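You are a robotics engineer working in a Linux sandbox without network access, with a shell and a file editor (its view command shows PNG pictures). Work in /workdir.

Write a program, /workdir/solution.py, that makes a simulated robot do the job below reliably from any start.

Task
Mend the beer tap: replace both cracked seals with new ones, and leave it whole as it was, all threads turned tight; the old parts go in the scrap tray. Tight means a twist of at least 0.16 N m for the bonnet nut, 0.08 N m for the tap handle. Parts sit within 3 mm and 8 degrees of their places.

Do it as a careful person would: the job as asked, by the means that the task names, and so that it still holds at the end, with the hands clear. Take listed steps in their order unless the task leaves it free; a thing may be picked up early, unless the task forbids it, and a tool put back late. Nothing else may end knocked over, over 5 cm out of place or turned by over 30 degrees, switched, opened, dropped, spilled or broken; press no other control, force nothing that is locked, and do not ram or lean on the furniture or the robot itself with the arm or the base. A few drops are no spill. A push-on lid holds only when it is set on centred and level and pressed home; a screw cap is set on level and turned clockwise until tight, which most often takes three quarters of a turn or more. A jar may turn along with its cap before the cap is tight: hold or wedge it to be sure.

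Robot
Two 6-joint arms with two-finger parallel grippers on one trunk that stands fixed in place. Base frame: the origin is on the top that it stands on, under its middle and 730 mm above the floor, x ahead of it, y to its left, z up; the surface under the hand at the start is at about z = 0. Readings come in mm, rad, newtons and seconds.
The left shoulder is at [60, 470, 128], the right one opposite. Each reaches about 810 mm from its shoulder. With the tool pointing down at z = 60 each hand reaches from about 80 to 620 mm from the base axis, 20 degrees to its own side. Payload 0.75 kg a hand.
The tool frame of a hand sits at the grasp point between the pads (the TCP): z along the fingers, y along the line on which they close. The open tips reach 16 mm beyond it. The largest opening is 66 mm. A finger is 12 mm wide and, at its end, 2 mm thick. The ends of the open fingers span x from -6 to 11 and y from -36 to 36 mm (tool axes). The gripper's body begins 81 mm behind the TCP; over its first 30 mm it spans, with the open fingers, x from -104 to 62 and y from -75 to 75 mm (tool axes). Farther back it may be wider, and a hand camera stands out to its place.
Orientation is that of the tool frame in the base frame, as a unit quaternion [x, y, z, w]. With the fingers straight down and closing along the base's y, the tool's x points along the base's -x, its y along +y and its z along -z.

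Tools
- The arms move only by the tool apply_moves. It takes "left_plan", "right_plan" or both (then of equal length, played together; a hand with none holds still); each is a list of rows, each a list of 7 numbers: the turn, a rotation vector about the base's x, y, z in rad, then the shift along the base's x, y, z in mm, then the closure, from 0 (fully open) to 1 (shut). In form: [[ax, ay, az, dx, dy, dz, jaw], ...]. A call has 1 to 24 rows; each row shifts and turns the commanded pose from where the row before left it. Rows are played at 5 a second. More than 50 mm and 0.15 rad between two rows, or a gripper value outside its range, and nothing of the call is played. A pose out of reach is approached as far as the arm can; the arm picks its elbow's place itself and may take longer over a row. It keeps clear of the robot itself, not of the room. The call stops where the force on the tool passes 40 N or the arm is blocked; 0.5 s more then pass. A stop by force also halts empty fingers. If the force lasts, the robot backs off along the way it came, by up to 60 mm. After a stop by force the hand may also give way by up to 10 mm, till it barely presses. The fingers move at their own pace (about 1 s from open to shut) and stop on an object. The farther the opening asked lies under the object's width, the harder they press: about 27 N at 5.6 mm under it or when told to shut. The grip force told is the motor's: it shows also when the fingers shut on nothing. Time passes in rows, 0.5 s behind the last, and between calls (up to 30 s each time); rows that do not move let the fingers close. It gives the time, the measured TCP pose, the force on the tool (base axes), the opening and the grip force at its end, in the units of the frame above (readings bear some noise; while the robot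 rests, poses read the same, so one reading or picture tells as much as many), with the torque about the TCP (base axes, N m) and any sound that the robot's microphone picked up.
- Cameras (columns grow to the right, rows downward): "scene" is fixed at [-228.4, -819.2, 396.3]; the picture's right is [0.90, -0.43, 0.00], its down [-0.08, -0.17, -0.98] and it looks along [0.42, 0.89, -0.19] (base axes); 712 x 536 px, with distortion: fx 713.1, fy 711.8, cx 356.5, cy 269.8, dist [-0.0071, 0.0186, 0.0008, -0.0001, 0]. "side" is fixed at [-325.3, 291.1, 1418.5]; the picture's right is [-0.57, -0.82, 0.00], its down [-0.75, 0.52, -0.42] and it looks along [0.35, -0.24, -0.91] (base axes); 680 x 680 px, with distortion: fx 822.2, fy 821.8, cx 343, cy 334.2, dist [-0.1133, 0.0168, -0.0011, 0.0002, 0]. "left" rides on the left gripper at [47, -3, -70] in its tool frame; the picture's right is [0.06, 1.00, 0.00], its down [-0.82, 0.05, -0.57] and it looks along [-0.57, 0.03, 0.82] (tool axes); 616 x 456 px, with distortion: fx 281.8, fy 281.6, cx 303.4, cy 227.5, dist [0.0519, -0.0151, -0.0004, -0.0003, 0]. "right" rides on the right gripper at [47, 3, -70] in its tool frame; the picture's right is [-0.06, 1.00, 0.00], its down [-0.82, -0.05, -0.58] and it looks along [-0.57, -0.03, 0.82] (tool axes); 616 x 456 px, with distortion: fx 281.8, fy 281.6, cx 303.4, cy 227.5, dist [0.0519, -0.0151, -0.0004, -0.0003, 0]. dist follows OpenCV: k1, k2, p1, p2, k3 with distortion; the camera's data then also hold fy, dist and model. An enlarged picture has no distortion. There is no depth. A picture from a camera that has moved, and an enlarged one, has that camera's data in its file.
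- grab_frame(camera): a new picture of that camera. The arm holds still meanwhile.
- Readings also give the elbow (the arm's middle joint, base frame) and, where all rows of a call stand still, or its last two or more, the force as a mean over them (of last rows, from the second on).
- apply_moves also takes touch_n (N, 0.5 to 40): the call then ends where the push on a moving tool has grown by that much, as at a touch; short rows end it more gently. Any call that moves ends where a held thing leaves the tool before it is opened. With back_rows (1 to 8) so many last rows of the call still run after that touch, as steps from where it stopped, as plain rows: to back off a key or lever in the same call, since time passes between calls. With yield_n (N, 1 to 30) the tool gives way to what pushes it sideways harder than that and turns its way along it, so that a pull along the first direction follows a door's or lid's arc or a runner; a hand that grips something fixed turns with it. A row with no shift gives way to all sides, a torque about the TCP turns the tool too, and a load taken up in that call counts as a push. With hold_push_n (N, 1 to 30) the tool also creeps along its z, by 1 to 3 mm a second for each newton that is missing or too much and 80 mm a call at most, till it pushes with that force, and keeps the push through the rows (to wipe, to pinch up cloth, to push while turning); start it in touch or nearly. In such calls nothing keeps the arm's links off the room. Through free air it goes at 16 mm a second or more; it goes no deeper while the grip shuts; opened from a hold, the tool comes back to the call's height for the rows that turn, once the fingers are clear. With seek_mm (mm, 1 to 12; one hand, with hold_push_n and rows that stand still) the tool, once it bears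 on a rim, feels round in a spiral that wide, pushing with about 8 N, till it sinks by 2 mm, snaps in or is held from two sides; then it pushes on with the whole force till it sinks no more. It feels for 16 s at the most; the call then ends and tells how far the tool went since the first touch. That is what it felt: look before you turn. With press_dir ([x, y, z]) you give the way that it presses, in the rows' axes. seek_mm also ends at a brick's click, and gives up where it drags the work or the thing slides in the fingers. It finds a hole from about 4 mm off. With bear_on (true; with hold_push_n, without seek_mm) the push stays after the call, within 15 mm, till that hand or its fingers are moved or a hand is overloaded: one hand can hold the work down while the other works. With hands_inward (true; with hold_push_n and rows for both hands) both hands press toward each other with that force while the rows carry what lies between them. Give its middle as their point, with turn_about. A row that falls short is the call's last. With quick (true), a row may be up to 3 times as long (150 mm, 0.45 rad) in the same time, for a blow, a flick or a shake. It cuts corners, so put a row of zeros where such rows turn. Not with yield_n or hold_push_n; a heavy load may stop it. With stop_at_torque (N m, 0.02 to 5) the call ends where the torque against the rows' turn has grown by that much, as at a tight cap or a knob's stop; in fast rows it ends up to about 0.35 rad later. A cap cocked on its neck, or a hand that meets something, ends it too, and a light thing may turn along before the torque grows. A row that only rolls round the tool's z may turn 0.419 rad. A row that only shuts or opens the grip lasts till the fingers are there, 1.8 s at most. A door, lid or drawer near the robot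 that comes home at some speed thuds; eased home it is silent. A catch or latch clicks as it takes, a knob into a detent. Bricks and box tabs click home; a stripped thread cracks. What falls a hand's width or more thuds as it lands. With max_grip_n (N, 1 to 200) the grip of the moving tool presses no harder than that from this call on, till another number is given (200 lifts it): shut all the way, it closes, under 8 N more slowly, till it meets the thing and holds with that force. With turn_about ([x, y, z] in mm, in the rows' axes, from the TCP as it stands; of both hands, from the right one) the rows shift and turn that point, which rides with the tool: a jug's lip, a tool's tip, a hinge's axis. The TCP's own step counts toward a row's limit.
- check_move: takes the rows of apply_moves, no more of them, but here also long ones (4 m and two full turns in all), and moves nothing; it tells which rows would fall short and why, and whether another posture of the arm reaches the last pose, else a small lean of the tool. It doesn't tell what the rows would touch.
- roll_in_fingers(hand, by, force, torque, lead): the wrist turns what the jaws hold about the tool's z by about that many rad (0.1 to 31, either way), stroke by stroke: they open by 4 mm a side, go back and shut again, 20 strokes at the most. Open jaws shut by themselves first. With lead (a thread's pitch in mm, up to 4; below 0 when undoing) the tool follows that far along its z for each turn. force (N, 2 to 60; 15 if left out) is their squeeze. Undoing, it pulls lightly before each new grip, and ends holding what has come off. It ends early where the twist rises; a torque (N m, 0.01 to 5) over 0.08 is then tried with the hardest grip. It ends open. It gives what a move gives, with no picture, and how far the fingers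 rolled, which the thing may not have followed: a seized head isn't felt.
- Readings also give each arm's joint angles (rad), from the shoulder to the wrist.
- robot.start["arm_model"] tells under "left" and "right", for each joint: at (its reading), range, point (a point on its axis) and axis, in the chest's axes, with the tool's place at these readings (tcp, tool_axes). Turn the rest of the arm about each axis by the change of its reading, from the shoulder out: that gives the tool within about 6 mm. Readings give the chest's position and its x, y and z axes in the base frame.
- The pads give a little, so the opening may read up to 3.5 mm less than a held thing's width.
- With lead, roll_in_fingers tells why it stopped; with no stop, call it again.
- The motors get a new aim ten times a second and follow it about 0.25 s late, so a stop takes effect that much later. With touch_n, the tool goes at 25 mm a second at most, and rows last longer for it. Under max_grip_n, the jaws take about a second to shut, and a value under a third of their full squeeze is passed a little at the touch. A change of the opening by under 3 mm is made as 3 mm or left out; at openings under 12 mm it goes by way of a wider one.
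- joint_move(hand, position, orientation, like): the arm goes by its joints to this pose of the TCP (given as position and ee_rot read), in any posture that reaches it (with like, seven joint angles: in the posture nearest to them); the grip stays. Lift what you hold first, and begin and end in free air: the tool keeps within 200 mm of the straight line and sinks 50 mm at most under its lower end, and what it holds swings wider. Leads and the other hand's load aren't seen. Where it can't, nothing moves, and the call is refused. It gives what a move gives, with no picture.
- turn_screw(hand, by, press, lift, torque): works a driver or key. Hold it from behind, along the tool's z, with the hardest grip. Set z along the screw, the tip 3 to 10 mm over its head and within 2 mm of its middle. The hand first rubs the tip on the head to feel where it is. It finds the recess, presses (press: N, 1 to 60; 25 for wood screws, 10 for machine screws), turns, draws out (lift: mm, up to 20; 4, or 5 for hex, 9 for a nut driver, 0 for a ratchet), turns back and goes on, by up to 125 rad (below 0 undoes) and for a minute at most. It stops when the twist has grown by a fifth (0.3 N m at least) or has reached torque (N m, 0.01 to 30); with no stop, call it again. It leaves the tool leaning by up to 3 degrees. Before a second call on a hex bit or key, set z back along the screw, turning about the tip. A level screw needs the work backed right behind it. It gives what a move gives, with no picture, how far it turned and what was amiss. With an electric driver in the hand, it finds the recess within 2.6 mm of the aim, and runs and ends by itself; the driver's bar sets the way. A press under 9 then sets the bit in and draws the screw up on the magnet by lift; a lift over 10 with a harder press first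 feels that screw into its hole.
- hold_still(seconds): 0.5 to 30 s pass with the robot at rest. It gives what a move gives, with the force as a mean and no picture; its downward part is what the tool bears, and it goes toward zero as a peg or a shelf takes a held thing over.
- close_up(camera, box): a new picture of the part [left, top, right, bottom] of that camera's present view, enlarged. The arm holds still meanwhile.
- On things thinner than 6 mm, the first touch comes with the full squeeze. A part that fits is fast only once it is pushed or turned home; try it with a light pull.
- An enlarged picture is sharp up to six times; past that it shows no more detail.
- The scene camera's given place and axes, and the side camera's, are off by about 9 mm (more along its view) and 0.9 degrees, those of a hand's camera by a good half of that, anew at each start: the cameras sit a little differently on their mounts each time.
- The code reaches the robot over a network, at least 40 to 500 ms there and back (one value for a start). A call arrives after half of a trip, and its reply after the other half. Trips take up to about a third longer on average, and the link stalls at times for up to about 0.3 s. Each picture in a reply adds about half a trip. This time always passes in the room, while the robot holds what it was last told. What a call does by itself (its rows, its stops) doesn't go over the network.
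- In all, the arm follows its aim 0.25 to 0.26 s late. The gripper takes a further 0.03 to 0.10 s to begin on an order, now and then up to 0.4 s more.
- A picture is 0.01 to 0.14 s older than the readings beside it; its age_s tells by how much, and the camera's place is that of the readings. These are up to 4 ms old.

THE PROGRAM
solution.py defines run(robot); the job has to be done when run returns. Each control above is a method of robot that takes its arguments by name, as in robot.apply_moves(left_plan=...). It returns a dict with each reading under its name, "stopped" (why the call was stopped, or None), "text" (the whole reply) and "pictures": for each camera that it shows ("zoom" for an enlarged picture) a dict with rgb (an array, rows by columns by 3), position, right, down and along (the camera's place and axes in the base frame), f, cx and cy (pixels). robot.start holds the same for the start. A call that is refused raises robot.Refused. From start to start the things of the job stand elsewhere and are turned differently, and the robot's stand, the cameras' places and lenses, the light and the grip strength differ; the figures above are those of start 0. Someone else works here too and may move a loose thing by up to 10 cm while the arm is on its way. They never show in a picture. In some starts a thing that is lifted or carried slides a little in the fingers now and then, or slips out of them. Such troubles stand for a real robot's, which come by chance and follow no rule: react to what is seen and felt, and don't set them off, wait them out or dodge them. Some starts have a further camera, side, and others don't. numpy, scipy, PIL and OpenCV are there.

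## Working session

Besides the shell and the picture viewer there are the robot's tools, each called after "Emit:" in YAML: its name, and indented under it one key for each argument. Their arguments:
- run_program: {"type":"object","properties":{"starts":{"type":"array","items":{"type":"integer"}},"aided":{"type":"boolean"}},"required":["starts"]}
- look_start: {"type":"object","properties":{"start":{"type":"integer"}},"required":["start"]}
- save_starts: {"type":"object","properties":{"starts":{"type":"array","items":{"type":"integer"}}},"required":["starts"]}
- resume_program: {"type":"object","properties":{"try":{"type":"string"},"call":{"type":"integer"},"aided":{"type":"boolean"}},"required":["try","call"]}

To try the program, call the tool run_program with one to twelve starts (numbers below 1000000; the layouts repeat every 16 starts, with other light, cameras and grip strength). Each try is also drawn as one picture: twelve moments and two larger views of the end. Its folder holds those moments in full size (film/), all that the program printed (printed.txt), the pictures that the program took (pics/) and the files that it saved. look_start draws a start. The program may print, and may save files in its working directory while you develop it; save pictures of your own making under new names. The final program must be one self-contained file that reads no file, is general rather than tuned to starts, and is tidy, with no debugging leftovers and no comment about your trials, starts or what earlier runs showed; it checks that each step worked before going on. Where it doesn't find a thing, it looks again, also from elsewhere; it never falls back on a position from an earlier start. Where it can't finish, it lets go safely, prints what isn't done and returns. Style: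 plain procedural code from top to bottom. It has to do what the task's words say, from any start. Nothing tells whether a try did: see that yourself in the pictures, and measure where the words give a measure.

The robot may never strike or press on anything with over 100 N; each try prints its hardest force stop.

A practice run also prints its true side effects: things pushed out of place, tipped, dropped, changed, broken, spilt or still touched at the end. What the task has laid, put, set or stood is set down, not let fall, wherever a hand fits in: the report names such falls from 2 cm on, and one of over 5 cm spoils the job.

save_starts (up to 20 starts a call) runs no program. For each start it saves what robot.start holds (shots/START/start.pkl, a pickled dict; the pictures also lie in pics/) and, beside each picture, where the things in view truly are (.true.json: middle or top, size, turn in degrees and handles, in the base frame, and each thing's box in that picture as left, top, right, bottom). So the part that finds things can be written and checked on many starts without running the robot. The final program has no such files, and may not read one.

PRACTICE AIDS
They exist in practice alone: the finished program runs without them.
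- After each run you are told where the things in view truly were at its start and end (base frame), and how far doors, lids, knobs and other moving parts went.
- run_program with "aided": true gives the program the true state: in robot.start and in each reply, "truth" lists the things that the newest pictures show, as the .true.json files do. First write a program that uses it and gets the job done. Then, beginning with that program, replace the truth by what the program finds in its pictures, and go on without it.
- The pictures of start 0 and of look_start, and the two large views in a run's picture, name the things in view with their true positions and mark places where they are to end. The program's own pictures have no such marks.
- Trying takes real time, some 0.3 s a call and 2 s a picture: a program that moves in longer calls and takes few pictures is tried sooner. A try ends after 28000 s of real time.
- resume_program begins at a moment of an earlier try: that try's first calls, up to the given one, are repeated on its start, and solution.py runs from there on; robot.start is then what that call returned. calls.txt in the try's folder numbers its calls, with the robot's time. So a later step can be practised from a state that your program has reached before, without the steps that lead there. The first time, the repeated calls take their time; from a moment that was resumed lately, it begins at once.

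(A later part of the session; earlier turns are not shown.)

```bash
cd /workdir && cat src/a_geom.py src/b_things.py src/d_arm.py
```

```text
"""Mend the beer tap: strip it, scrap both cracked seals, fit the new ones and screw it together again.

Everything is located with the hand cameras by fitting edge models to their pictures. The tap is fixed,
so each sight of it also tells how far a hand truly is from where its motors read it.
Lengths are in mm, angles in rad; poses are 4 x 4 matrices.
"""
from itertools import islice, product
from types import SimpleNamespace

import cv2
import numpy as np
from scipy.spatial.transform import Rotation
from devlog import note, keep, audit  # DEV


class Trouble(Exception):
    """A step could not be done."""


# ---------------------------------------------------------------- geometry
X, Y, Z = np.eye(3)


def rot(v):
    return Rotation.from_rotvec(v).as_matrix()


def rotvec(R):
    return Rotation.from_matrix(R).as_rotvec()


def frame(p=(0, 0, 0), R=np.eye(3)):
    T = np.eye(4)
    T[:3, :3], T[:3, 3] = R, p
    return T


def inv(T):
    return frame(-T[:3, :3].T @ T[:3, 3], T[:3, :3].T)


def carry(T, points):
    return np.asarray(points, float) @ T[:3, :3].T + T[:3, 3]


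def norm(v):
    return np.linalg.norm(v, axis=-1)


def unit(v):
    v = np.asarray(v, float)
    return v / (norm(v)[..., None] + 1e-12)


def wrap(angle):
    return (angle + np.pi) % (2 * np.pi) - np.pi


def turn_between(a, b):
    """Rotation vector of the shortest turn that takes direction a to direction b."""
    axis = np.cross(a, b)
    return unit(axis) * np.arctan2(norm(axis), np.dot(a, b))


def on_table(x, y, yaw=0.0, z=0.0):
    return frame([x, y, z], rot(yaw * Z))


def raised(T, height):
    return frame(height * Z) @ T


def tilt_of(T):
    return norm(turn_between(Z, T[:3, 2]))


def heading(T):
    return np.arctan2(T[1, 0], T[0, 0])


def tool_pose(point, yaw, lean=(0, 0, 0)):
    """The tool pointing down, turned by yaw about the vertical and then leant by a rotation vector."""
    return frame(point, rot(lean) @ rot(yaw * Z) @ np.diag([-1.0, 1, -1]))


# ---------------------------------------------------------------- the things and their edges
ANY, GREY, SHINY, DARK, RED = range(5)
NO = None
NECK_TOP = 88.5
NOWHERE = frame(-2000 * Z)


def line(a, b, out, kind, n):
    """Edge samples as rows: point, tangent, direction away from the thing, kind."""
    a, b = np.array(a, float), np.array(b, float)
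    t = (np.arange(n)[:, None] + 0.5) / n
    return np.hstack([a + t * (b - a), np.tile([*unit(b - a), *out, kind], (n, 1))])


def circle(centre, radius, kind, n, sign=1):
    a = (np.arange(n) + 0.5) * 2 * np.pi / n
    radial = np.column_stack([np.cos(a), np.sin(a), 0 * a])
    return np.column_stack([centre + radius * radial, np.cross(Z, radial), sign * radial, np.full(n, kind)])


def rectangle(x0, x1, y, z, kind, step):
    nx, ny = int((x1 - x0) / step) + 2, int(2 * y / step) + 2
    return np.vstack([line((x0, -y, z), (x1, -y, z), -Y, kind, nx), line((x0, y, z), (x1, y, z), Y, kind, nx),
                      line((x0, -y, z), (x0, y, z), -X, kind, ny), line((x1, -y, z), (x1, y, z), X, kind, ny)])


def carry_edges(T, edges):
    return np.hstack([carry(T, edges[:, :3]), edges[:, 3:6] @ T[:3, :3].T, edges[:, 6:9] @ T[:3, :3].T, edges[:, 9:]])


def lathe_edges(profile, eye):
    """Rims and outlines of a turned shape. Profile rows, outside up and inside down: radius, height, kind of rim, kind of outline."""
    rows = [np.zeros((0, 10))]
    top = max(range(len(profile)), key=lambda i: profile[i][1])
    for i, (r, z, rim, outline) in enumerate(profile):
        if rim is not None:
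            rows.append(circle(z * Z, r, rim, int(16 + 2.5 * r), 1 if i <= top else -1))
        if outline is not None:
            r2, z2 = profile[i + 1][:2]
            spread = np.arccos(np.clip((r + (r2 - r) / (z2 - z) * (eye[2] - z)) / norm(eye[:2]), -1, 1))
            for a in np.arctan2(eye[1], eye[0]) + np.array([-spread, spread]) if spread else ():
                radial = np.array([np.cos(a), np.sin(a), 0])
                rows.append(line(r * radial + z * Z, r2 * radial + z2 * Z, radial, outline, int(1 + abs(z2 - z) / 2)))
    return np.vstack(rows)


def in_lathe(profile, points):
    r, z = norm(points[..., :2]), points[..., 2]
    inside = np.zeros(r.shape, bool)
    for a, b in zip(profile, profile[1:] + profile[:1]):
        if a[1] != b[1]:
            inside ^= ((a[1] > z) != (b[1] > z)) & (r < a[0] + (z - a[1]) * (b[0] - a[0]) / (b[1] - a[1]))
    return inside


def box_distance(box, points):
    beyond = np.maximum(box[0] - points, points - box[1])
    return norm(np.maximum(beyond, 0)) + np.minimum(beyond.max(-1), 0)


def corners(box):
    return np.array([[x, y, z] for x in box[:, 0] for y in box[:, 1] for z in box[:, 2]])


class Thing(SimpleNamespace):
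    """A record that equals only itself."""
    __eq__, __ne__ = object.__eq__, object.__ne__


def make(name, pose, lathes=(), blocks=(), lines=np.zeros((0, 10)), **facts):
    """A thing of turned shapes (profile, pose), blocks (lowest and highest corner) and further edges."""
    blocks = [np.array(block, float) for block in blocks]
    bounds = list(blocks)
    for profile, T in lathes:
        r, z = np.array([row[:2] for row in profile]).T
        ends = carry(T, corners(np.array([[-r.max(), -r.max(), z.min()], [r.max(), r.max(), z.max()]])))
        bounds.append(np.array([ends.min(0), ends.max(0)]))
    return Thing(name=name, pose=pose, lathes=lathes, blocks=blocks, lines=lines, bounds=bounds, **facts)


def make_tap(pose):
    """Plate, bracket and body. Its frame: on the table under the neck, x toward the bracket."""
    body = [(0, -55, NO, NO), (19.75, -55, NO, NO), (19.75, -53, NO, ANY), (19.75, -37, NO, NO), (12.4, -37, NO, ANY), (12.4, -20, NO, NO),
            (14.9, -14, NO, ANY), (14.9, 25.8, NO, ANY), (8.9, 34, NO, NO), (0, 34, NO, NO)]
    neck = [(0, 55, NO, NO), (13.5, 55, NO, NO), (13.5, 70, NO, ANY), (13.5, NECK_TOP, ANY, NO), (7.2, NECK_TOP, NO, NO), (7.2, 92.5, NO, NO),
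            (6.2, 92.5, ANY, NO), (6.2, 70, NO, NO), (0, 70, NO, NO)]
    screws = [circle(np.array([x, y, 7.7]), 3.8, ANY, 12) for x in (-22, 71.8) for y in (-46.9, 46.9)]
    return make("tap", pose, [(body, frame(54 * Z, rot(-np.pi / 2 * Y))), (neck, frame())],
                [[(-35, -59, 0), (85, 59, 5.5)], [(56.4, -28.6, 0), (62.6, 28.6, 82.8)], [(-66, -9, 15), (-38, 9, 64)]],
                np.vstack([rectangle(-35.5, 85.2, 59.8, 6.2, GREY, 4), rectangle(55.9, 63.1, 29.1, 83.3, ANY, 2.5), *screws]))


def make_part(name, profile, askew=None, least_share=0.55, **facts):
    """A turned part, its frame at the middle of the face it rests on. On the tap that face is seat mm above the table.

    It is gripped hold mm above that face, where it is width wide, by the point pad of the tool.
    Loose, it may lie at any of its tilts; on the tap it may stand askew. It counts as seen where least_share of its edges are found.
    """
    return make(name, NOWHERE, [(profile, frame())], soft=facts["looks"] == RED, askew=askew, least_share=least_share, **facts)


def make_handle():
    dome = [(7.7 + 6.7 * np.cos(a), 62.6 + 6.7 * np.sin(a), NO, DARK) for a in np.radians([-5, 2, 8, 14, *range(18, 56, 2), 64, 74])]
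    profile = [(0, 0, NO, NO), (10.45, 0, ANY, ANY), (10.45, 11.4, ANY, NO), (9.83, 11.41, NO, DARK), *dome, (7.6, 69.3, NO, NO), (0, 69.3, NO, NO)]
    return make_part("tap handle", profile, looks=DARK, tilts=(0, 1.5), seat=140.7, hold=57, pad=(0, 0, 0), width=27.5,
                     thread=5.5, tight=0.08, askew=frame(1.5 * X, rot(0.04 * Y)))


def make_nut():
    profile = [(18.88, 0, ANY, ANY), (18.88, 34.4, ANY, NO), (13.84, 39.4, ANY, NO), (5.62, 39.4, ANY, NO), (5.62, 0, NO, NO)]
    return make_part("bonnet nut", profile, looks=SHINY, tilts=(0, np.pi / 2, np.pi), seat=84.1, hold=27, pad=(0, 0, 0), width=37.8,
                     thread=4.6, tight=0.16)


def make_lever():
    profile = [(0, -27, NO, NO), (2.4, -27, NO, NO), (2.4, 0, NO, NO), (9.9, 0, SHINY, NO), (11.5, 2.7, SHINY, SHINY), (11.5, 7.3, SHINY, NO),
               (9.9, 10, ANY, NO), (7, 10, NO, NO), (7, 14, NO, NO), (4, 18.3, NO, ANY), (4, 48.8, NO, NO), (2.9, 50, ANY, NO), (0, 50, NO, NO)]
    return make_part("lever", profile, looks=SHINY, tilts=(1.35, 1.75), seat=NECK_TOP + 10, hold=40, pad=(1.5, 0, 0), width=8)


def make_seal(name, kind, seat, hold):
    bore = RED if kind == RED else NO
    profile = [(12.4, 0.6, kind, kind), (12.4, 9.4, kind, NO), (11.8, 10, NO, NO), (8.8, 10, NO, NO), (8.0, 9.4, bore, NO), (8.0, 0.6, bore, NO)]
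    perched_on_spigot = frame([1.5, 0, 2.6], rot(0.23 * Y)) if seat == NECK_TOP else None
    return make_part(name, profile, looks=kind, tilts=(0, 0.55, np.pi / 2), seat=seat, hold=hold, pad=(2.9, 0, 15), width=25,
                     askew=perched_on_spigot, least_share=0.35)


def make_tray():
    walls = [[(-65, -50, 0), (-62, 50, 25)], [(62, -50, 0), (65, 50, 25)], [(-65, -50, 0), (65, -47, 25)], [(-65, 47, 0), (65, 50, 25)]]
    return make("scrap tray", NOWHERE, blocks=[[(-65, -50, 0), (65, 50, 0.5)]] + walls)


def make_block():
    return make("spares block", NOWHERE, blocks=[[(-60, -33, 0), (60, 33, 15)], [(-38, -8, 0), (38, 8, 28)]])


def make_leaflet():
    """Its frame: at the middle of its lower edge, x into its face, z up along the face."""
    return make("leaflet", NOWHERE, blocks=[[(0, -212, 0), (120, 212, 330)]])


def make_robot():
    """The camera mast and the feet of the arms."""
    mast = [[(-45, -45, 0), (45, 45, 50)], [(-36, -36, 0), (36, 36, 110)], [(-150, -25, 0), (15, 25, 500)]]
    foot = np.array([[(-45, -104, 0), (165, 104, 14)], [(0, -60, 0), (120, 60, 160)], [(-150, -55, 0), (0, 55, 85)]])
    return make("robot", frame(), blocks=[*mast, *(foot + 470 * Y), *(foot - 470 * Y)])


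def make_gripper(pose):
    return make("gripper", pose, blocks=[[(-31, -56, -80), (31, 56, 16)], [(-112, -78, -260), (72, 78, -70)]])


def finger_edges(gap):
    """The edges of both fingers that a hand's own camera sees, in the tool frame."""
    edges = []
    for side in (-1, 1):
        near, far, outer, heel, far_heel = (np.array([[7.4, -0.07, 16.05], [-1.96, -0.04, 15.8], [7.86, 1.66, 16], [13.8, 14.9, -14],
                                                      [-12.82, 2.96, -14]]) + Y * gap / 2) * [1, side, 1]
        edges += [line(near + 0.1 * (far - near), far + 0.1 * (near - far), Z, DARK, 16), line(outer + 0.04 * (heel - outer), heel, X, DARK, 30),
                  line(far + 0.04 * (far_heel - far), far_heel, -side * Y, DARK, 30)]
    return np.vstack(edges)


def finger_points(gap, side):
    """Points on one finger's surface, from its tip to near its root, in the tool frame."""
    sections = np.array([[16, -2, 8, 0, 2], [-14, -13.5, 14, 0, 15], [-45, -31, 29, 0, 23], [-62, -28, 26, 0, 23]])
    points = []
    for z in (16, 10, 3, -5, -14, -24, -34, -45, -62):
        x0, x1, y0, y1 = (np.interp(-z, -sections[:, 0], column) for column in sections.T[1:])
        points += [(x, side * (gap / 2 + y), z) for x in (x0, (x0 + x1) / 2, x1) for y in (y0, y1)]
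    return np.array(points)


def gripper_points(gap):
    """Points on the fingers, the rail, both cameras and the wrist, in the tool frame."""
    def lattice(xs, ys, zs):
        return np.array([(x, y, z) for x in xs for y in ys for z in zs], float)
    return np.vstack([finger_points(gap, 1), finger_points(gap, -1),
                      lattice((-33, 0, 33), (-78, -52, -26, 26, 52, 78), (-80, -112)), lattice((45, 72), (-12, 12), (-70, -96)),
                      lattice((-55, -84, -112), (-22, 0, 22), (-105, -150)), lattice((-40, 40), (-40, 40), (-150, -200))])


# ---------------------------------------------------------------- arms
UPPER_ARM, FOREARM, WRIST, LONGEST = 305.94, 300.0, 199.7, 599.0
WIDEST = 66.0
SLACK = 12  # how far friction lets a hand hang under the height it is sent to
MOST_LAG = np.array([8, 8, 14, 0.06, 0.06, 0.03])


def make_hand(robot, name, side):
    """A hand's true pose is the read one, shifted and twisted. Its command runs ahead of the read one by lag."""
    lens = robot.start["pictures"][name]
    return SimpleNamespace(name=name, side=side, shoulder=np.array([60, side * 470.0, 128]), shift=np.zeros(3), twist=np.eye(3),
                           lag=np.zeros(6), jaw=0.0, held=None, grip=None, f=lens["f"], centre=np.array([lens["cx"], lens["cy"]]),
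                           size=np.array(lens["rgb"].shape[1::-1]), gains=None, mount=None)


def joints_for(hand, T):
    """Waist, shoulder, elbow, forearm roll, wrist pitch and wrist roll that put the tool at T."""
    w = T[:3, 3] - WRIST * T[:3, 2] - hand.shoulder
    waist = np.arctan2(w[1], w[0])
    elbow = np.arccos(np.clip((w @ w - UPPER_ARM ** 2 - FOREARM ** 2) / (2 * UPPER_ARM * FOREARM), -1, 1))
    shoulder = np.arctan2(norm(w[:2]), w[2]) - np.arctan2(FOREARM * np.sin(elbow), UPPER_ARM + FOREARM * np.cos(elbow))
    M = (rot(waist * Z) @ rot((shoulder + elbow) * Y)).T @ T[:3, :3]
    return np.array([waist, shoulder, elbow, np.arctan2(M[1, 2], M[0, 2]), np.arccos(M[2, 2]), np.arctan2(M[2, 1], -M[2, 0])])


def true_pose(hand):
    return frame(hand.read[:3, 3] + hand.shift, hand.twist @ hand.read[:3, :3])


def as_read(hand, T):
    return frame(T[:3, 3] - hand.shift, hand.twist.T @ T[:3, :3])


def in_reach(hand, T, elbow=0.3):
    q = joints_for(hand, as_read(hand, T))
    past_mast = hand.side * q[0] > -np.pi / 2 or hand.side * T[1, 3] > 100
    return past_mast and elbow < q[2] < 2.6 and 0.5 < q[4] < 2.12 and abs(q[5]) < 2.95


def lean_and_yaw(hand, T):
    """Split a tool orientation as tool_pose builds it, with the yaw that keeps the wrist inside its range."""
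    lean = turn_between(-Z, T[:3, 2])
    y = rot(-lean) @ T[:3, 1]
    middle = joints_for(hand, T)[0]
    return lean, middle + wrap(np.arctan2(-y[0], y[1]) - middle)


def poses_between(hand, a, b, stride):
    """Poses along the straight way from a to b, the last one being b."""
    (lean_a, yaw_a), (lean_b, yaw_b) = lean_and_yaw(hand, a), lean_and_yaw(hand, b)
    turn = norm(lean_b - lean_a) + abs(yaw_b - yaw_a)
    n = int(max(norm(b[:3, 3] - a[:3, 3]) / stride, turn / 0.14)) + 1
    return [tool_pose(a[:3, 3] + t * (b[:3, 3] - a[:3, 3]), yaw_a + t * (yaw_b - yaw_a), lean_a + t * (lean_b - lean_a))
            for t in np.arange(1, n + 1) / n]


def take_readings(job, reply):
    for hand in job.hands:
        hand.read = frame(reply[hand.name + "_position"], Rotation.from_quat(reply[hand.name + "_ee_rot"]).as_matrix())
        hand.gap, hand.squeeze = reply[hand.name + "_finger_gap"], reply[hand.name + "_finger_force"]
        hand.push, hand.moment = reply[hand.name + "_wrist_force"][2], reply[hand.name + "_moment"][2]
        if reply.get("stopped"):
            hand.aim = hand.read
        if hand.held:
            hand.held.pose = true_pose(hand) @ inv(hand.grip)


def play(job, hand, aims, **options):
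    """Command these poses one after the other. Returns why the arm was stopped, or None."""
    for first in range(0, len(aims), 24):
        rows, last = [], hand.aim
        for aim in aims[first:first + 24]:
            rows.append([*rotvec(aim[:3, :3] @ last[:3, :3].T).tolist(), *(aim[:3, 3] - last[:3, 3]).tolist(), float(hand.jaw)])
            last = aim
        reply = job.robot.apply_moves(**{hand.name + "_plan": rows}, **options)
        hand.aim = last
        take_readings(job, reply)
        if reply["stopped"] or "out of reach" in reply["text"]:
            note("STOP", hand.name, reply["stopped"] or [k + v for k, v in reply.items() if "reach" in k])  # DEV
            hand.aim = hand.read
            for loser in job.hands:
                if loser.held and f"({loser.name} hand): the held thing left the tool" in reply["text"]:
                    part, loser.held = loser.held, None
                    raise Trouble(f"the {part.name} has slipped out of the fingers")
            return reply["stopped"] or "out of reach"
    return None


def aim_for(hand, T):
    """The command that brings the tool to a true pose, or as near as the arm stretches. The straighter the arm, the more it sags."""
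    sag = np.interp(joints_for(hand, T)[2], [0.7, 1.6], [9, 1])
    aim = frame(T[:3, 3] - hand.shift + hand.lag[:3] + sag * Z, rot(hand.lag[3:]) @ hand.twist.T @ T[:3, :3])
    arm = aim[:3, 3] - WRIST * aim[:3, 2] - hand.shoulder
    return frame(-max(norm(arm) - LONGEST, 0) * unit(arm)) @ aim


def sent_pose(hand):
    """The true pose that the present command stands for."""
    return hand.aim @ inv(aim_for(hand, true_pose(hand))) @ true_pose(hand)


def steer(job, hand, targets, stride=40, **options):
    """Go along straight lines through true poses, and come to rest."""
    aims = [hand.aim]
    for target in targets:
        aims += poses_between(hand, aims[-1], aim_for(hand, target), stride)
    return play(job, hand, aims[1:] + aims[-1:], **options)


def settle(job, hand, target, tip=0.0, within=0.6):
    """Come down on a pose in free air, again and again, till the point that lies tip along the tool's z is right over its place.

    Friction lets the joints stick anywhere near their aim: each approach shakes them loose, and its miss corrects the next.
    """
    outward = unit([*(target[:2, 3] - hand.shoulder[:2]), 0])
    above = raised(target, 22) @ frame(R=rot(target[:3, :3].T @ (0.02 * outward)))
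    for attempt in range(12):
        steer(job, hand, [above, above, raised(target, 8), target], 7.5)
        now = true_pose(hand)
        error = np.r_[target[:3, 3] - now[:3, 3], rotvec(target[:3, :3] @ now[:3, :3].T)]
        hand.lag = np.clip(hand.lag + error - 0.5 * np.clip(error, -2, 2), -MOST_LAG, MOST_LAG)
        miss = carry(target, tip * Z) - carry(now, tip * Z)
        if max(norm(miss[:2]), abs(miss[2]) / 2.5) < within * (1 + attempt / 12):
            break
    audit(job, hand)  # DEV
    note("   settled", attempt, miss, "lag", hand.lag[:3], np.degrees(hand.lag[3:]), "elbow", joints_for(hand, hand.read)[2], np.degrees(rotvec(target[:3, :3] @ now[:3, :3].T)))  # DEV
    if max(norm(miss[:2]), abs(miss[2]) / 2.5) > 2 * within + 2:
        raise Trouble(f"the {hand.name} hand doesn't get where it is sent")


def open_jaws(job, hand, gap):
    hand.jaw, hand.held = 1 - min(gap / WIDEST, 1), None
    play(job, hand, [hand.aim] * 2, max_grip_n=200)


def shut_jaws(job, hand):
    hand.jaw = 1.0
    for _ in range(6):
        before = hand.gap
        play(job, hand, [hand.aim] * 2, max_grip_n=30)
        if before - hand.gap < 0.4:
            break


def squeeze_felt(job, hand):
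    forces = []
    for _ in range(3):
        play(job, hand, [hand.aim])
        forces.append(hand.squeeze)
    return np.mean(forces)


def pinch(job, hand, seal, pose):
    """Close on a seal only as far as it takes to hold it, so that it keeps its shape. The jaws land only roughly where they are sent."""
    gap = seal.width - 3.6
    for _ in range(6):
        open_jaws(job, hand, seal.width + 8)
        if true_pose(hand)[2, 3] > pose[2, 3] + 2:
            settle(job, hand, pose, seal.pad[2])
        open_jaws(job, hand, gap)
        loose = squeeze_felt(job, hand) < 1.4
        note("   pinch", gap, hand.gap, hand.squeeze)  # DEV
        if not loose and hand.gap > seal.width - 4.8:
            break
        gap += -0.5 if loose else 0.5


def swing_to(job, hand, target):
    """A move by the joints, after which the commanded pose is known exactly."""
    aim = aim_for(hand, target)
    take_readings(job, job.robot.joint_move(hand=hand.name, position=aim[:3, 3].tolist(),
                                            orientation=Rotation.from_matrix(aim[:3, :3]).as_quat().tolist()))
    hand.aim = aim
```

```bash
cd /workdir && cat src/c_edges.py && sed -n 1,200p src/e_see.py
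```

```text
# ---------------------------------------------------------------- fitting edges to a picture
def pixels(view, points):
    cam = carry(inv(view.pose), points)
    return view.f * cam[..., :2] / np.maximum(cam[..., 2:], 1.0) + view.centre


def in_view(view, uv, margin=4):
    h, w = view.hidden.shape
    u, v = uv[..., 0], uv[..., 1]
    return (u > margin) & (u < w - margin) & (v > margin) & (v < h - margin) & (
        view.hidden[np.clip(v, 0, h - 1).astype(int), np.clip(u, 0, w - 1).astype(int)] == 0)


def sample(image, uv):
    return cv2.remap(image, uv.astype(np.float32), None, cv2.INTER_LINEAR, borderMode=cv2.BORDER_REPLICATE)


def response(change, kind):
    """How much a change of the channels, going outward, looks like an edge of each kind."""
    return np.choose(kind.astype(int), [norm(change), change[..., 1], norm(change), change[..., 0], -change[..., 2]])


def place_edges(view, edges):
    """Pixels and outward normals of edge samples."""
    uv = pixels(view, edges[:, :3])
    normal = unit(pixels(view, edges[:, :3] + 0.2 * edges[:, 3:6]) - uv)[:, ::-1] * [1, -1]
    outward = pixels(view, edges[:, :3] + 0.2 * edges[:, 6:9]) - uv
    return uv, normal * np.where(np.sum(normal * outward, 1) < 0, -1, 1)[:, None]


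def is_inside(thing, points):
    points = carry(inv(thing.pose), points)
    return np.any([in_lathe(profile, carry(inv(T), points)) for profile, T in thing.lathes]
                  + [np.all((points > block[0]) & (points < block[1]), -1) for block in thing.blocks], 0)


def seen_edges(view, thing, others=()):
    """The edge samples of a thing, in its frame, that neither it nor one of the others hides. Shiny, dark and red edges count only as outlines."""
    eye = view.pose[:3, 3]
    edges = np.vstack([thing.lines] + [carry_edges(T, lathe_edges(profile, carry(inv(thing.pose @ T), eye))) for profile, T in thing.lathes])
    points = carry(thing.pose, edges[:, :3] + 0.3 * edges[:, 6:9])[:, None]
    steps = np.r_[1:20, 20:220:3][:, None] * unit(eye - points)
    faint = (edges[:, 9] >= SHINY) & is_inside(thing, points - steps[:, :30]).any(1)
    return edges[~faint & ~np.any([is_inside(solid, points + steps) for solid in [thing, *others]], (0, 2))]


def search_edges(view, uv, normal, kind, reach):
    """Offset along its normal to the likeliest edge near each sample, and that edge's strength."""
    s = np.arange(-np.ceil(2 * reach) - 2, np.ceil(2 * reach) + 3)
    profile = np.mean([sample(view.channels, (uv + side * normal[:, ::-1] * [1, -1])[:, None] + s[:, None] * normal[:, None])
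                       for side in (-1.5, 0, 1.5)], 0)
    e = response(profile[:, 2:] - profile[:, :-2], kind[:, None])
    left, mid, right, s = e[:, :-2], e[:, 1:-1], e[:, 2:], s[2:-2]
    merit = np.where((mid > left) & (mid >= right), np.sqrt(np.clip(mid, 0, 0.5)), 0) * np.exp(-0.5 * (s / reach) ** 2)
    rows, best = np.arange(len(uv)), merit.argmax(1)
    left, mid, right = left[rows, best], mid[rows, best], right[rows, best]
    offset = s[best] + np.clip(0.5 * (left - right) / np.minimum(left - 2 * mid + right, -1e-6), -0.5, 0.5)
    return offset, np.where(merit.max(1) > 0, mid, 0)


def edge_scores(view, uv, normal, kind, width):
    """How well each set of edge samples (first axis) lies on edges of the picture, from 0 to 1."""
    soft = cv2.GaussianBlur(view.channels, (0, 0), 0.6 * width)
    change = sample(soft, uv + width * normal) - sample(soft, uv - width * normal)
    return np.mean(np.clip(response(change, kind) / 0.25, -0.3, 1) * in_view(view, uv, 0), -1)


def slide_edges(view, T, edges, reach):
    """The pose T shifted across the view, by up to reach mm, to the three places where its edges match best."""
    edges = carry_edges(T, edges)
    scales = view.f / carry(inv(view.pose), edges[:, :3])[:, 2:]
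    uv, normal = place_edges(view, edges)
    step = max(1.5 / np.median(scales), reach / 20)
    steps = np.arange(-(reach // step), reach // step + 1) * step
    grid = np.stack(np.meshgrid(steps, steps), -1).reshape(-1, 2)
    scores = edge_scores(view, uv + grid[:, None] * scales, normal, edges[:, 9], step * np.median(scales)) * (1 - 0.1 * (norm(grid) / reach) ** 2)
    peaks = np.flatnonzero(scores == cv2.dilate(scores.reshape(len(steps), -1), np.ones((5, 5))).ravel())
    return [frame(view.pose[:3, :2] @ grid[i]) @ T for i in peaks[np.argsort(-scores[peaks])[:3]]]


def fit_edges(view, T, edges, prior, spread, pivot, reaches=(12, 8, 5, 3, 2, 1.5)):
    """Refine the pose T till the edges lie on the picture's. Returns it, the share of the edges that were found, and their number.

    spread is how far the pose may lie from prior: turns about pivot (rad), then shifts (mm), in the thing's axes.
    """
    pivot, weight = np.asarray(pivot, float), 1 / np.asarray(spread, float) ** 2
    for reach in reaches:
        uv, normal = place_edges(view, carry_edges(T, edges))
        seen = in_view(view, uv)
        if seen.sum() < 15:
            return prior, 0.0, 0
        points, normal = edges[seen, :3], normal[seen]
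        offset, strength = search_edges(view, uv[seen], normal, edges[seen, 9], reach)
        target = uv[seen] + offset[:, None] * normal
        trust = np.clip((strength - 0.03) / 0.12, 0, 1)
        for _ in range(4):
            C = inv(view.pose) @ T
            cam = carry(C, points)
            error = np.sum((target - pixels(view, carry(T, points))) * normal, 1)
            pull = view.f / cam[:, 2:] * np.column_stack([normal, -np.sum(normal * cam[:, :2], 1) / cam[:, 2]]) @ C[:3, :3]
            J = np.hstack([np.cross(points - pivot, pull), pull])
            w = trust / (1 + (error / (0.4 * reach + 0.2)) ** 2) ** 2 / (0.5 * reach + 1.5) ** 2
            D = inv(prior) @ T
            off = np.r_[rotvec(D[:3, :3]), carry(D, pivot) - pivot]
            step = np.linalg.solve(J.T @ (w[:, None] * J) + np.diag(weight), J.T @ (w * error) - weight * off)
            T = T @ frame(pivot + step[3:] - rot(step[:3]) @ pivot, rot(step[:3]))
    found = (np.abs(error) < 1.5) & (strength > 0.06)
    view.debug = getattr(view, "debug", []) + [(pixels(view, carry(T, points)), found)]  # DEV
    return T, found.mean(), int(found.sum())


# ---------------------------------------------------------------- seeing
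TABLE_COLOUR = np.array([165, 135, 95])


def cover(view, points, margin, hidden=1):
    """Mark the part of a view that these points span as hidden, or as not hidden."""
    hull = cv2.convexHull(pixels(view, points).astype(np.int32))
    cv2.fillConvexPoly(view.hidden, hull, hidden)
    cv2.polylines(view.hidden, [hull], True, hidden, int(2 * margin * view.f / 100) + 1)


def cover_fingers(view, hand):
    for side in (-1, 1):
        cover(view, carry(true_pose(hand), finger_points(hand.gap, side)), 0.5)


def table_colour(rgb):
    """The commonest warm hue in the part of a hand's picture that its fingers leave free."""
    colours = cv2.GaussianBlur(rgb, (0, 0), 2)[:len(rgb) // 3:3, ::3].reshape(-1, 3) + 1.0
    hues = np.log(colours[:, :2] / colours[:, 2:])
    hue = np.median(hues[(hues[:, 0] > 0.25) & (hues[:, 0] < 1.1) & (colours[:, 0] > 50)], 0)
    return np.median(colours[norm(hues - hue) < 0.15], 0)


def take_view(job, hand, points=None, margin=12):
    """A picture from a hand's camera, enlarged around some points. Its channels are brightness, warmth and redness."""
    take_readings(job, job.robot.hold_still(seconds=0.5))
    middle, half = hand.size / 2, hand.size / 2
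    if points is not None:
        uv = pixels(SimpleNamespace(pose=true_pose(hand) @ hand.mount, f=hand.f, centre=hand.centre), points)
        low, high = np.clip(uv.min(0) - margin, 0, hand.size), np.clip(uv.max(0) + margin, 0, hand.size)
        half = half * np.clip(np.max((high - low) / hand.size), 0.2, 1)
        middle = np.clip((low + high) / 2, half, hand.size - half)
    pic = job.robot.close_up(camera=hand.name, box=[int(v) for v in (*(middle - half), *(middle + half))])["pictures"]["zoom"]
    return as_view(hand, pic)


def as_view(hand, pic):
    if hand.mount is None:
        u, _, vt = np.linalg.svd(np.column_stack([pic["right"], pic["down"], pic["along"]]))
        hand.mount = inv(hand.read) @ frame(pic["position"], u @ vt)
        hand.gains = TABLE_COLOUR / table_colour(pic["rgb"])
    r, g, b = cv2.split(cv2.GaussianBlur((pic["rgb"] * hand.gains).astype(np.float32), (0, 0), 0.8))
    view = SimpleNamespace(pose=true_pose(hand) @ hand.mount, f=pic["f"], centre=np.array([pic["cx"], pic["cy"]]),
                           channels=cv2.merge([(r + g + b) / 280, 2 * (r - b) / (r + b + 30), 2 * (r - g) / (r + g + 30)]),
                           hidden=np.zeros(r.shape, np.uint8), hand=hand, read=hand.read)
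    cover_fingers(view, hand)
    view.rgb = np.clip(pic["rgb"] * hand.gains, 0, 255).astype(np.uint8)  # DEV
    return view


def calibrate_camera(job, hand):
    """Find how the camera truly sits on its hand, from the open fingers in its picture."""
    view, tool = take_view(job, hand), true_pose(hand)
    view.hidden[:] = 0
    edges = finger_edges(hand.gap)
    T, share, _ = fit_edges(view, slide_edges(view, tool, edges, 11)[0], edges, tool, [0.008] * 3 + [5] * 3, hand.mount[:3, 3],
                            (25, 16, 10, 6, 4, 2, 1.5, 1.5))
    if share > 0.6:
        hand.mount = inv(T) @ view.pose
    note("   camera", share, (inv(tool) @ T)[:3, 3])  # DEV


def is_placed(thing):
    return thing.pose is not NOWHERE


def outline_points(thing):
    return carry(thing.pose, np.vstack([corners(box) for box in thing.bounds]))


def shaded(view, things):
    """The same view with these things hidden."""
    view = SimpleNamespace(**{**vars(view), "hidden": view.hidden.copy()})
    for thing in filter(is_placed, things):
        for box in thing.bounds:
            cover(view, carry(thing.pose, corners(box)), 1.5)
    return view


def assembly(pose, parts):
    """The tap as one thing with these parts in their seats."""
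    tap = make_tap(pose)
    return make("tap", pose, tap.lathes + [(part.lathes[0][0], frame(part.seat * Z)) for part in parts], tap.blocks, tap.lines)


def fit_thing(view, thing, others, spread, pivot, slide, squash=1.0):
    """Fit a thing, squashed along its y, to a view from where it is thought to be. Returns its pose, and the share and number of edges found."""
    view.call = thing, [Thing(**vars(o)) for o in others], spread, pivot, slide, squash  # DEV
    moved, shape = Thing(**vars(thing)), np.where(np.arange(10) == 1, squash, 1)
    edges = seen_edges(view, moved, others) * shape
    if len(edges) < 15:
        return thing.pose, 0.0, 0
    fits = []
    for start in slide_edges(view, thing.pose, edges, slide)[:1 if slide < 5 else 3]:
        moved.pose = fit_edges(view, start, edges, thing.pose, spread, pivot, (20, 12, 8, 5)[slide < 10:])[0]
        fits.append(fit_edges(view, moved.pose, seen_edges(view, moved, others) * shape, thing.pose, spread, pivot, (5, 3, 2, 1.5)))
        if fits[-1][1] > 0.75:
            break
    else:
        fits.append(fit_edges(view, thing.pose, edges, thing.pose, spread, pivot, (5, 3, 2, 1.5)))
    best = max(fits, key=lambda fit: fit[1]); fit_edges(view, best[0], seen_edges(view, Thing(**{**vars(thing), "pose": best[0]}), others) * shape, best[0], play_of(1e-4, 1e-3), pivot, (1.5,))  # DEV
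    return max(fits, key=lambda fit: fit[1])


def correct_by_tap(job, view, loose=1.0):
    """Learn from the tap in a view where that camera, and so its hand, truly is. Tells whether the tap was seen."""
    tcp = (inv(job.tap.pose) @ view.pose @ inv(view.hand.mount))[:3, 3]
    T, share, count = fit_thing(view, assembly(job.tap.pose, job.fitted), [part for part in job.parts if part not in job.fitted],
                                loose * np.array([0.015] * 3 + [3] * 3), tcp, 8 * loose)
    keep(view, "tap %.2f %d" % (share, count), assembly(job.tap.pose, job.fitted), T, [p.name for p in job.fitted])  # DEV
    note("   tap", view.hand.name, round(share, 2), count, carry(job.tap.pose @ inv(T), carry(job.tap.pose, tcp)) - carry(job.tap.pose, tcp), np.degrees(rotvec(job.tap.pose[:3, :3] @ T[:3, :3].T)))  # DEV
    if share < (0.65 if count > 130 else 0.7) or count < 60:
        return False
    adopt(view, job.tap.pose @ inv(T) @ view.pose)
    return True


def sight_tap(job, hand):
    """Correct a hand's pose by the tap, if its camera has enough of the tap before it."""
    tap = assembly(job.tap.pose, job.fitted)
    blind = SimpleNamespace(pose=true_pose(hand) @ hand.mount, f=hand.f, centre=hand.centre, hidden=np.zeros(hand.size[::-1], np.uint8))
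    cover_fingers(blind, hand)
    points = carry(tap.pose, seen_edges(blind, tap)[:, :3])
    points = points[in_view(blind, pixels(blind, points))]
    if len(points) < 100:
        return False
    view = take_view(job, hand, points)
    return correct_by_tap(job, view) or correct_by_tap(job, view, 3)


def fit_part(job, view, part, start, spread, squash=1.0):
    """Fit a part that lies within about spread of the pose start. Returns its pose and the share of its edges that were found."""
    others = [job.tap] + [other for other in job.parts if other is not part]
    T, share, count = fit_thing(view, Thing(**{**vars(part), "pose": start}), others, spread, part.hold * Z, 2.5 * max(spread), squash)
    return T, share * (count >= 20)


def play_of(tilt, shift):
    return [tilt, tilt, 0.001, shift, shift, shift]


def sight_part(job, hand, part, spread):
    """Take a close look at a part where it is thought to be, and correct its pose. Tells whether it is there."""
    view = take_view(job, hand, outline_points(part), 8 + 6 * max(spread))
    T, share = fit_part(job, view, part, part.pose, spread)
    keep(view, "%s %.2f" % (part.name, share), part, T)  # DEV
    note("   part", part.name, round(share, 2), T[:3, 3] - part.pose[:3, 3], np.degrees(turn_between(part.pose[:3, 2], T[:3, 2])))  # DEV
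    if share < part.least_share:
        return False
    part.pose = T
    return True


def sight_askew(job, hand, part):
    """Tell whether a part is on the tap, straight or askew to any side, and correct its pose. In doubt, only a new seal counts as askew."""
    seat = raised(job.tap.pose, part.seat)
    view = take_view(job, hand, carry(seat, corners(part.bounds[0])), 24)
    starts = [seat] + [seat @ on_table(0, 0, yaw) @ part.askew for yaw in np.arange(8) * np.pi / 4]
    fits = [fit_part(job, view, part, start, play_of(0.02, 1)) for start in starts]
    part.pose = max(fits, key=lambda fit: fit[1] + (0.3 if part in job.new else -1) * tilt_of(fit[0]))[0]
    share = max(share for _, share in fits)
    fit_part(job, view, part, part.pose, play_of(0.01, 0.2)); keep(view, "askew %.2f" % share, part, part.pose)  # DEV
    note("   askew", part.name, np.array([f[1] for f in fits]) * 100, part.pose[:3, 3] - seat[:3, 3], np.degrees(tilt_of(part.pose)))  # DEV
    return share > part.least_share


def clasp(hand, part):
    """Note that the hand now holds this part. The pads have drawn it into the plane between them."""
    P = inv(true_pose(hand)) @ part.pose
    R = rot(turn_between(P[:3, 2], P[:3, 2] * [1, 0, 1])) @ P[:3, :3]
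    hand.held, hand.grip = part, inv(frame(carry(P, part.hold * Z) * [1, 0, 1], R) @ frame(-part.hold * Z))


def likely_holds(view, part, pose):
    """The poses, slid and swivelled in the xz plane of this one, at which a part's edges best match a view."""
    shifts = np.array(list(product(range(-9, 10), [0], range(-12, 13))))
    hold, found = frame(part.hold * Z), []
    for swivel in np.arange(-12, 13) * 0.05:
        T = pose @ hold @ frame(R=rot(swivel * Y)) @ inv(hold)
        edges = carry_edges(T, seen_edges(view, Thing(**{**vars(part), "pose": T})))
        uv = pixels(view, edges[:, :3] + (shifts @ T[:3, :3].T)[:, None])
        scores = edge_scores(view, uv, place_edges(view, edges)[1], edges[:, 9], view.f / 250) - 0.003 * norm(shifts)
        found.append((scores.max(), T @ frame(shifts[scores.argmax()])))
    return [T for _, T in sorted(found, key=lambda match: -match[0])[:6]]


def fit_held(job, view, part, pose):
    squashes = (0.88, 0.84, 0.92, 0.96, 1) if part.soft else (1,)
    fits = [fit_part(job, view, part, pose, [0.015, 0.05, 0.001, 3, 0.6, 3], squash) for squash in squashes]
    if max(share for _, share in fits) < 0.8:
        fits += [fit_part(job, view, part, start, [0.015, 0.04, 0.001, 1.2, 0.6, 1.2], squash)
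                 for start in likely_holds(view, part, pose) for squash in squashes]
    T, share = max(fits, key=lambda fit: fit[1])  # DEV
    fit_part(job, view, part, T, play_of(0.01, 0.2), squashes[int(np.argmax([f[1] for f in fits])) % len(squashes)]); keep(view, "held %.2f" % share, part, T); view.n = len(fits)  # DEV
    return max(fits, key=lambda fit: fit[1])


def sight_held(job, hand, margin):
    """Correct how the held part sits in the fingers, which let it slide and swivel only along their faces. Tells whether it was seen."""
```

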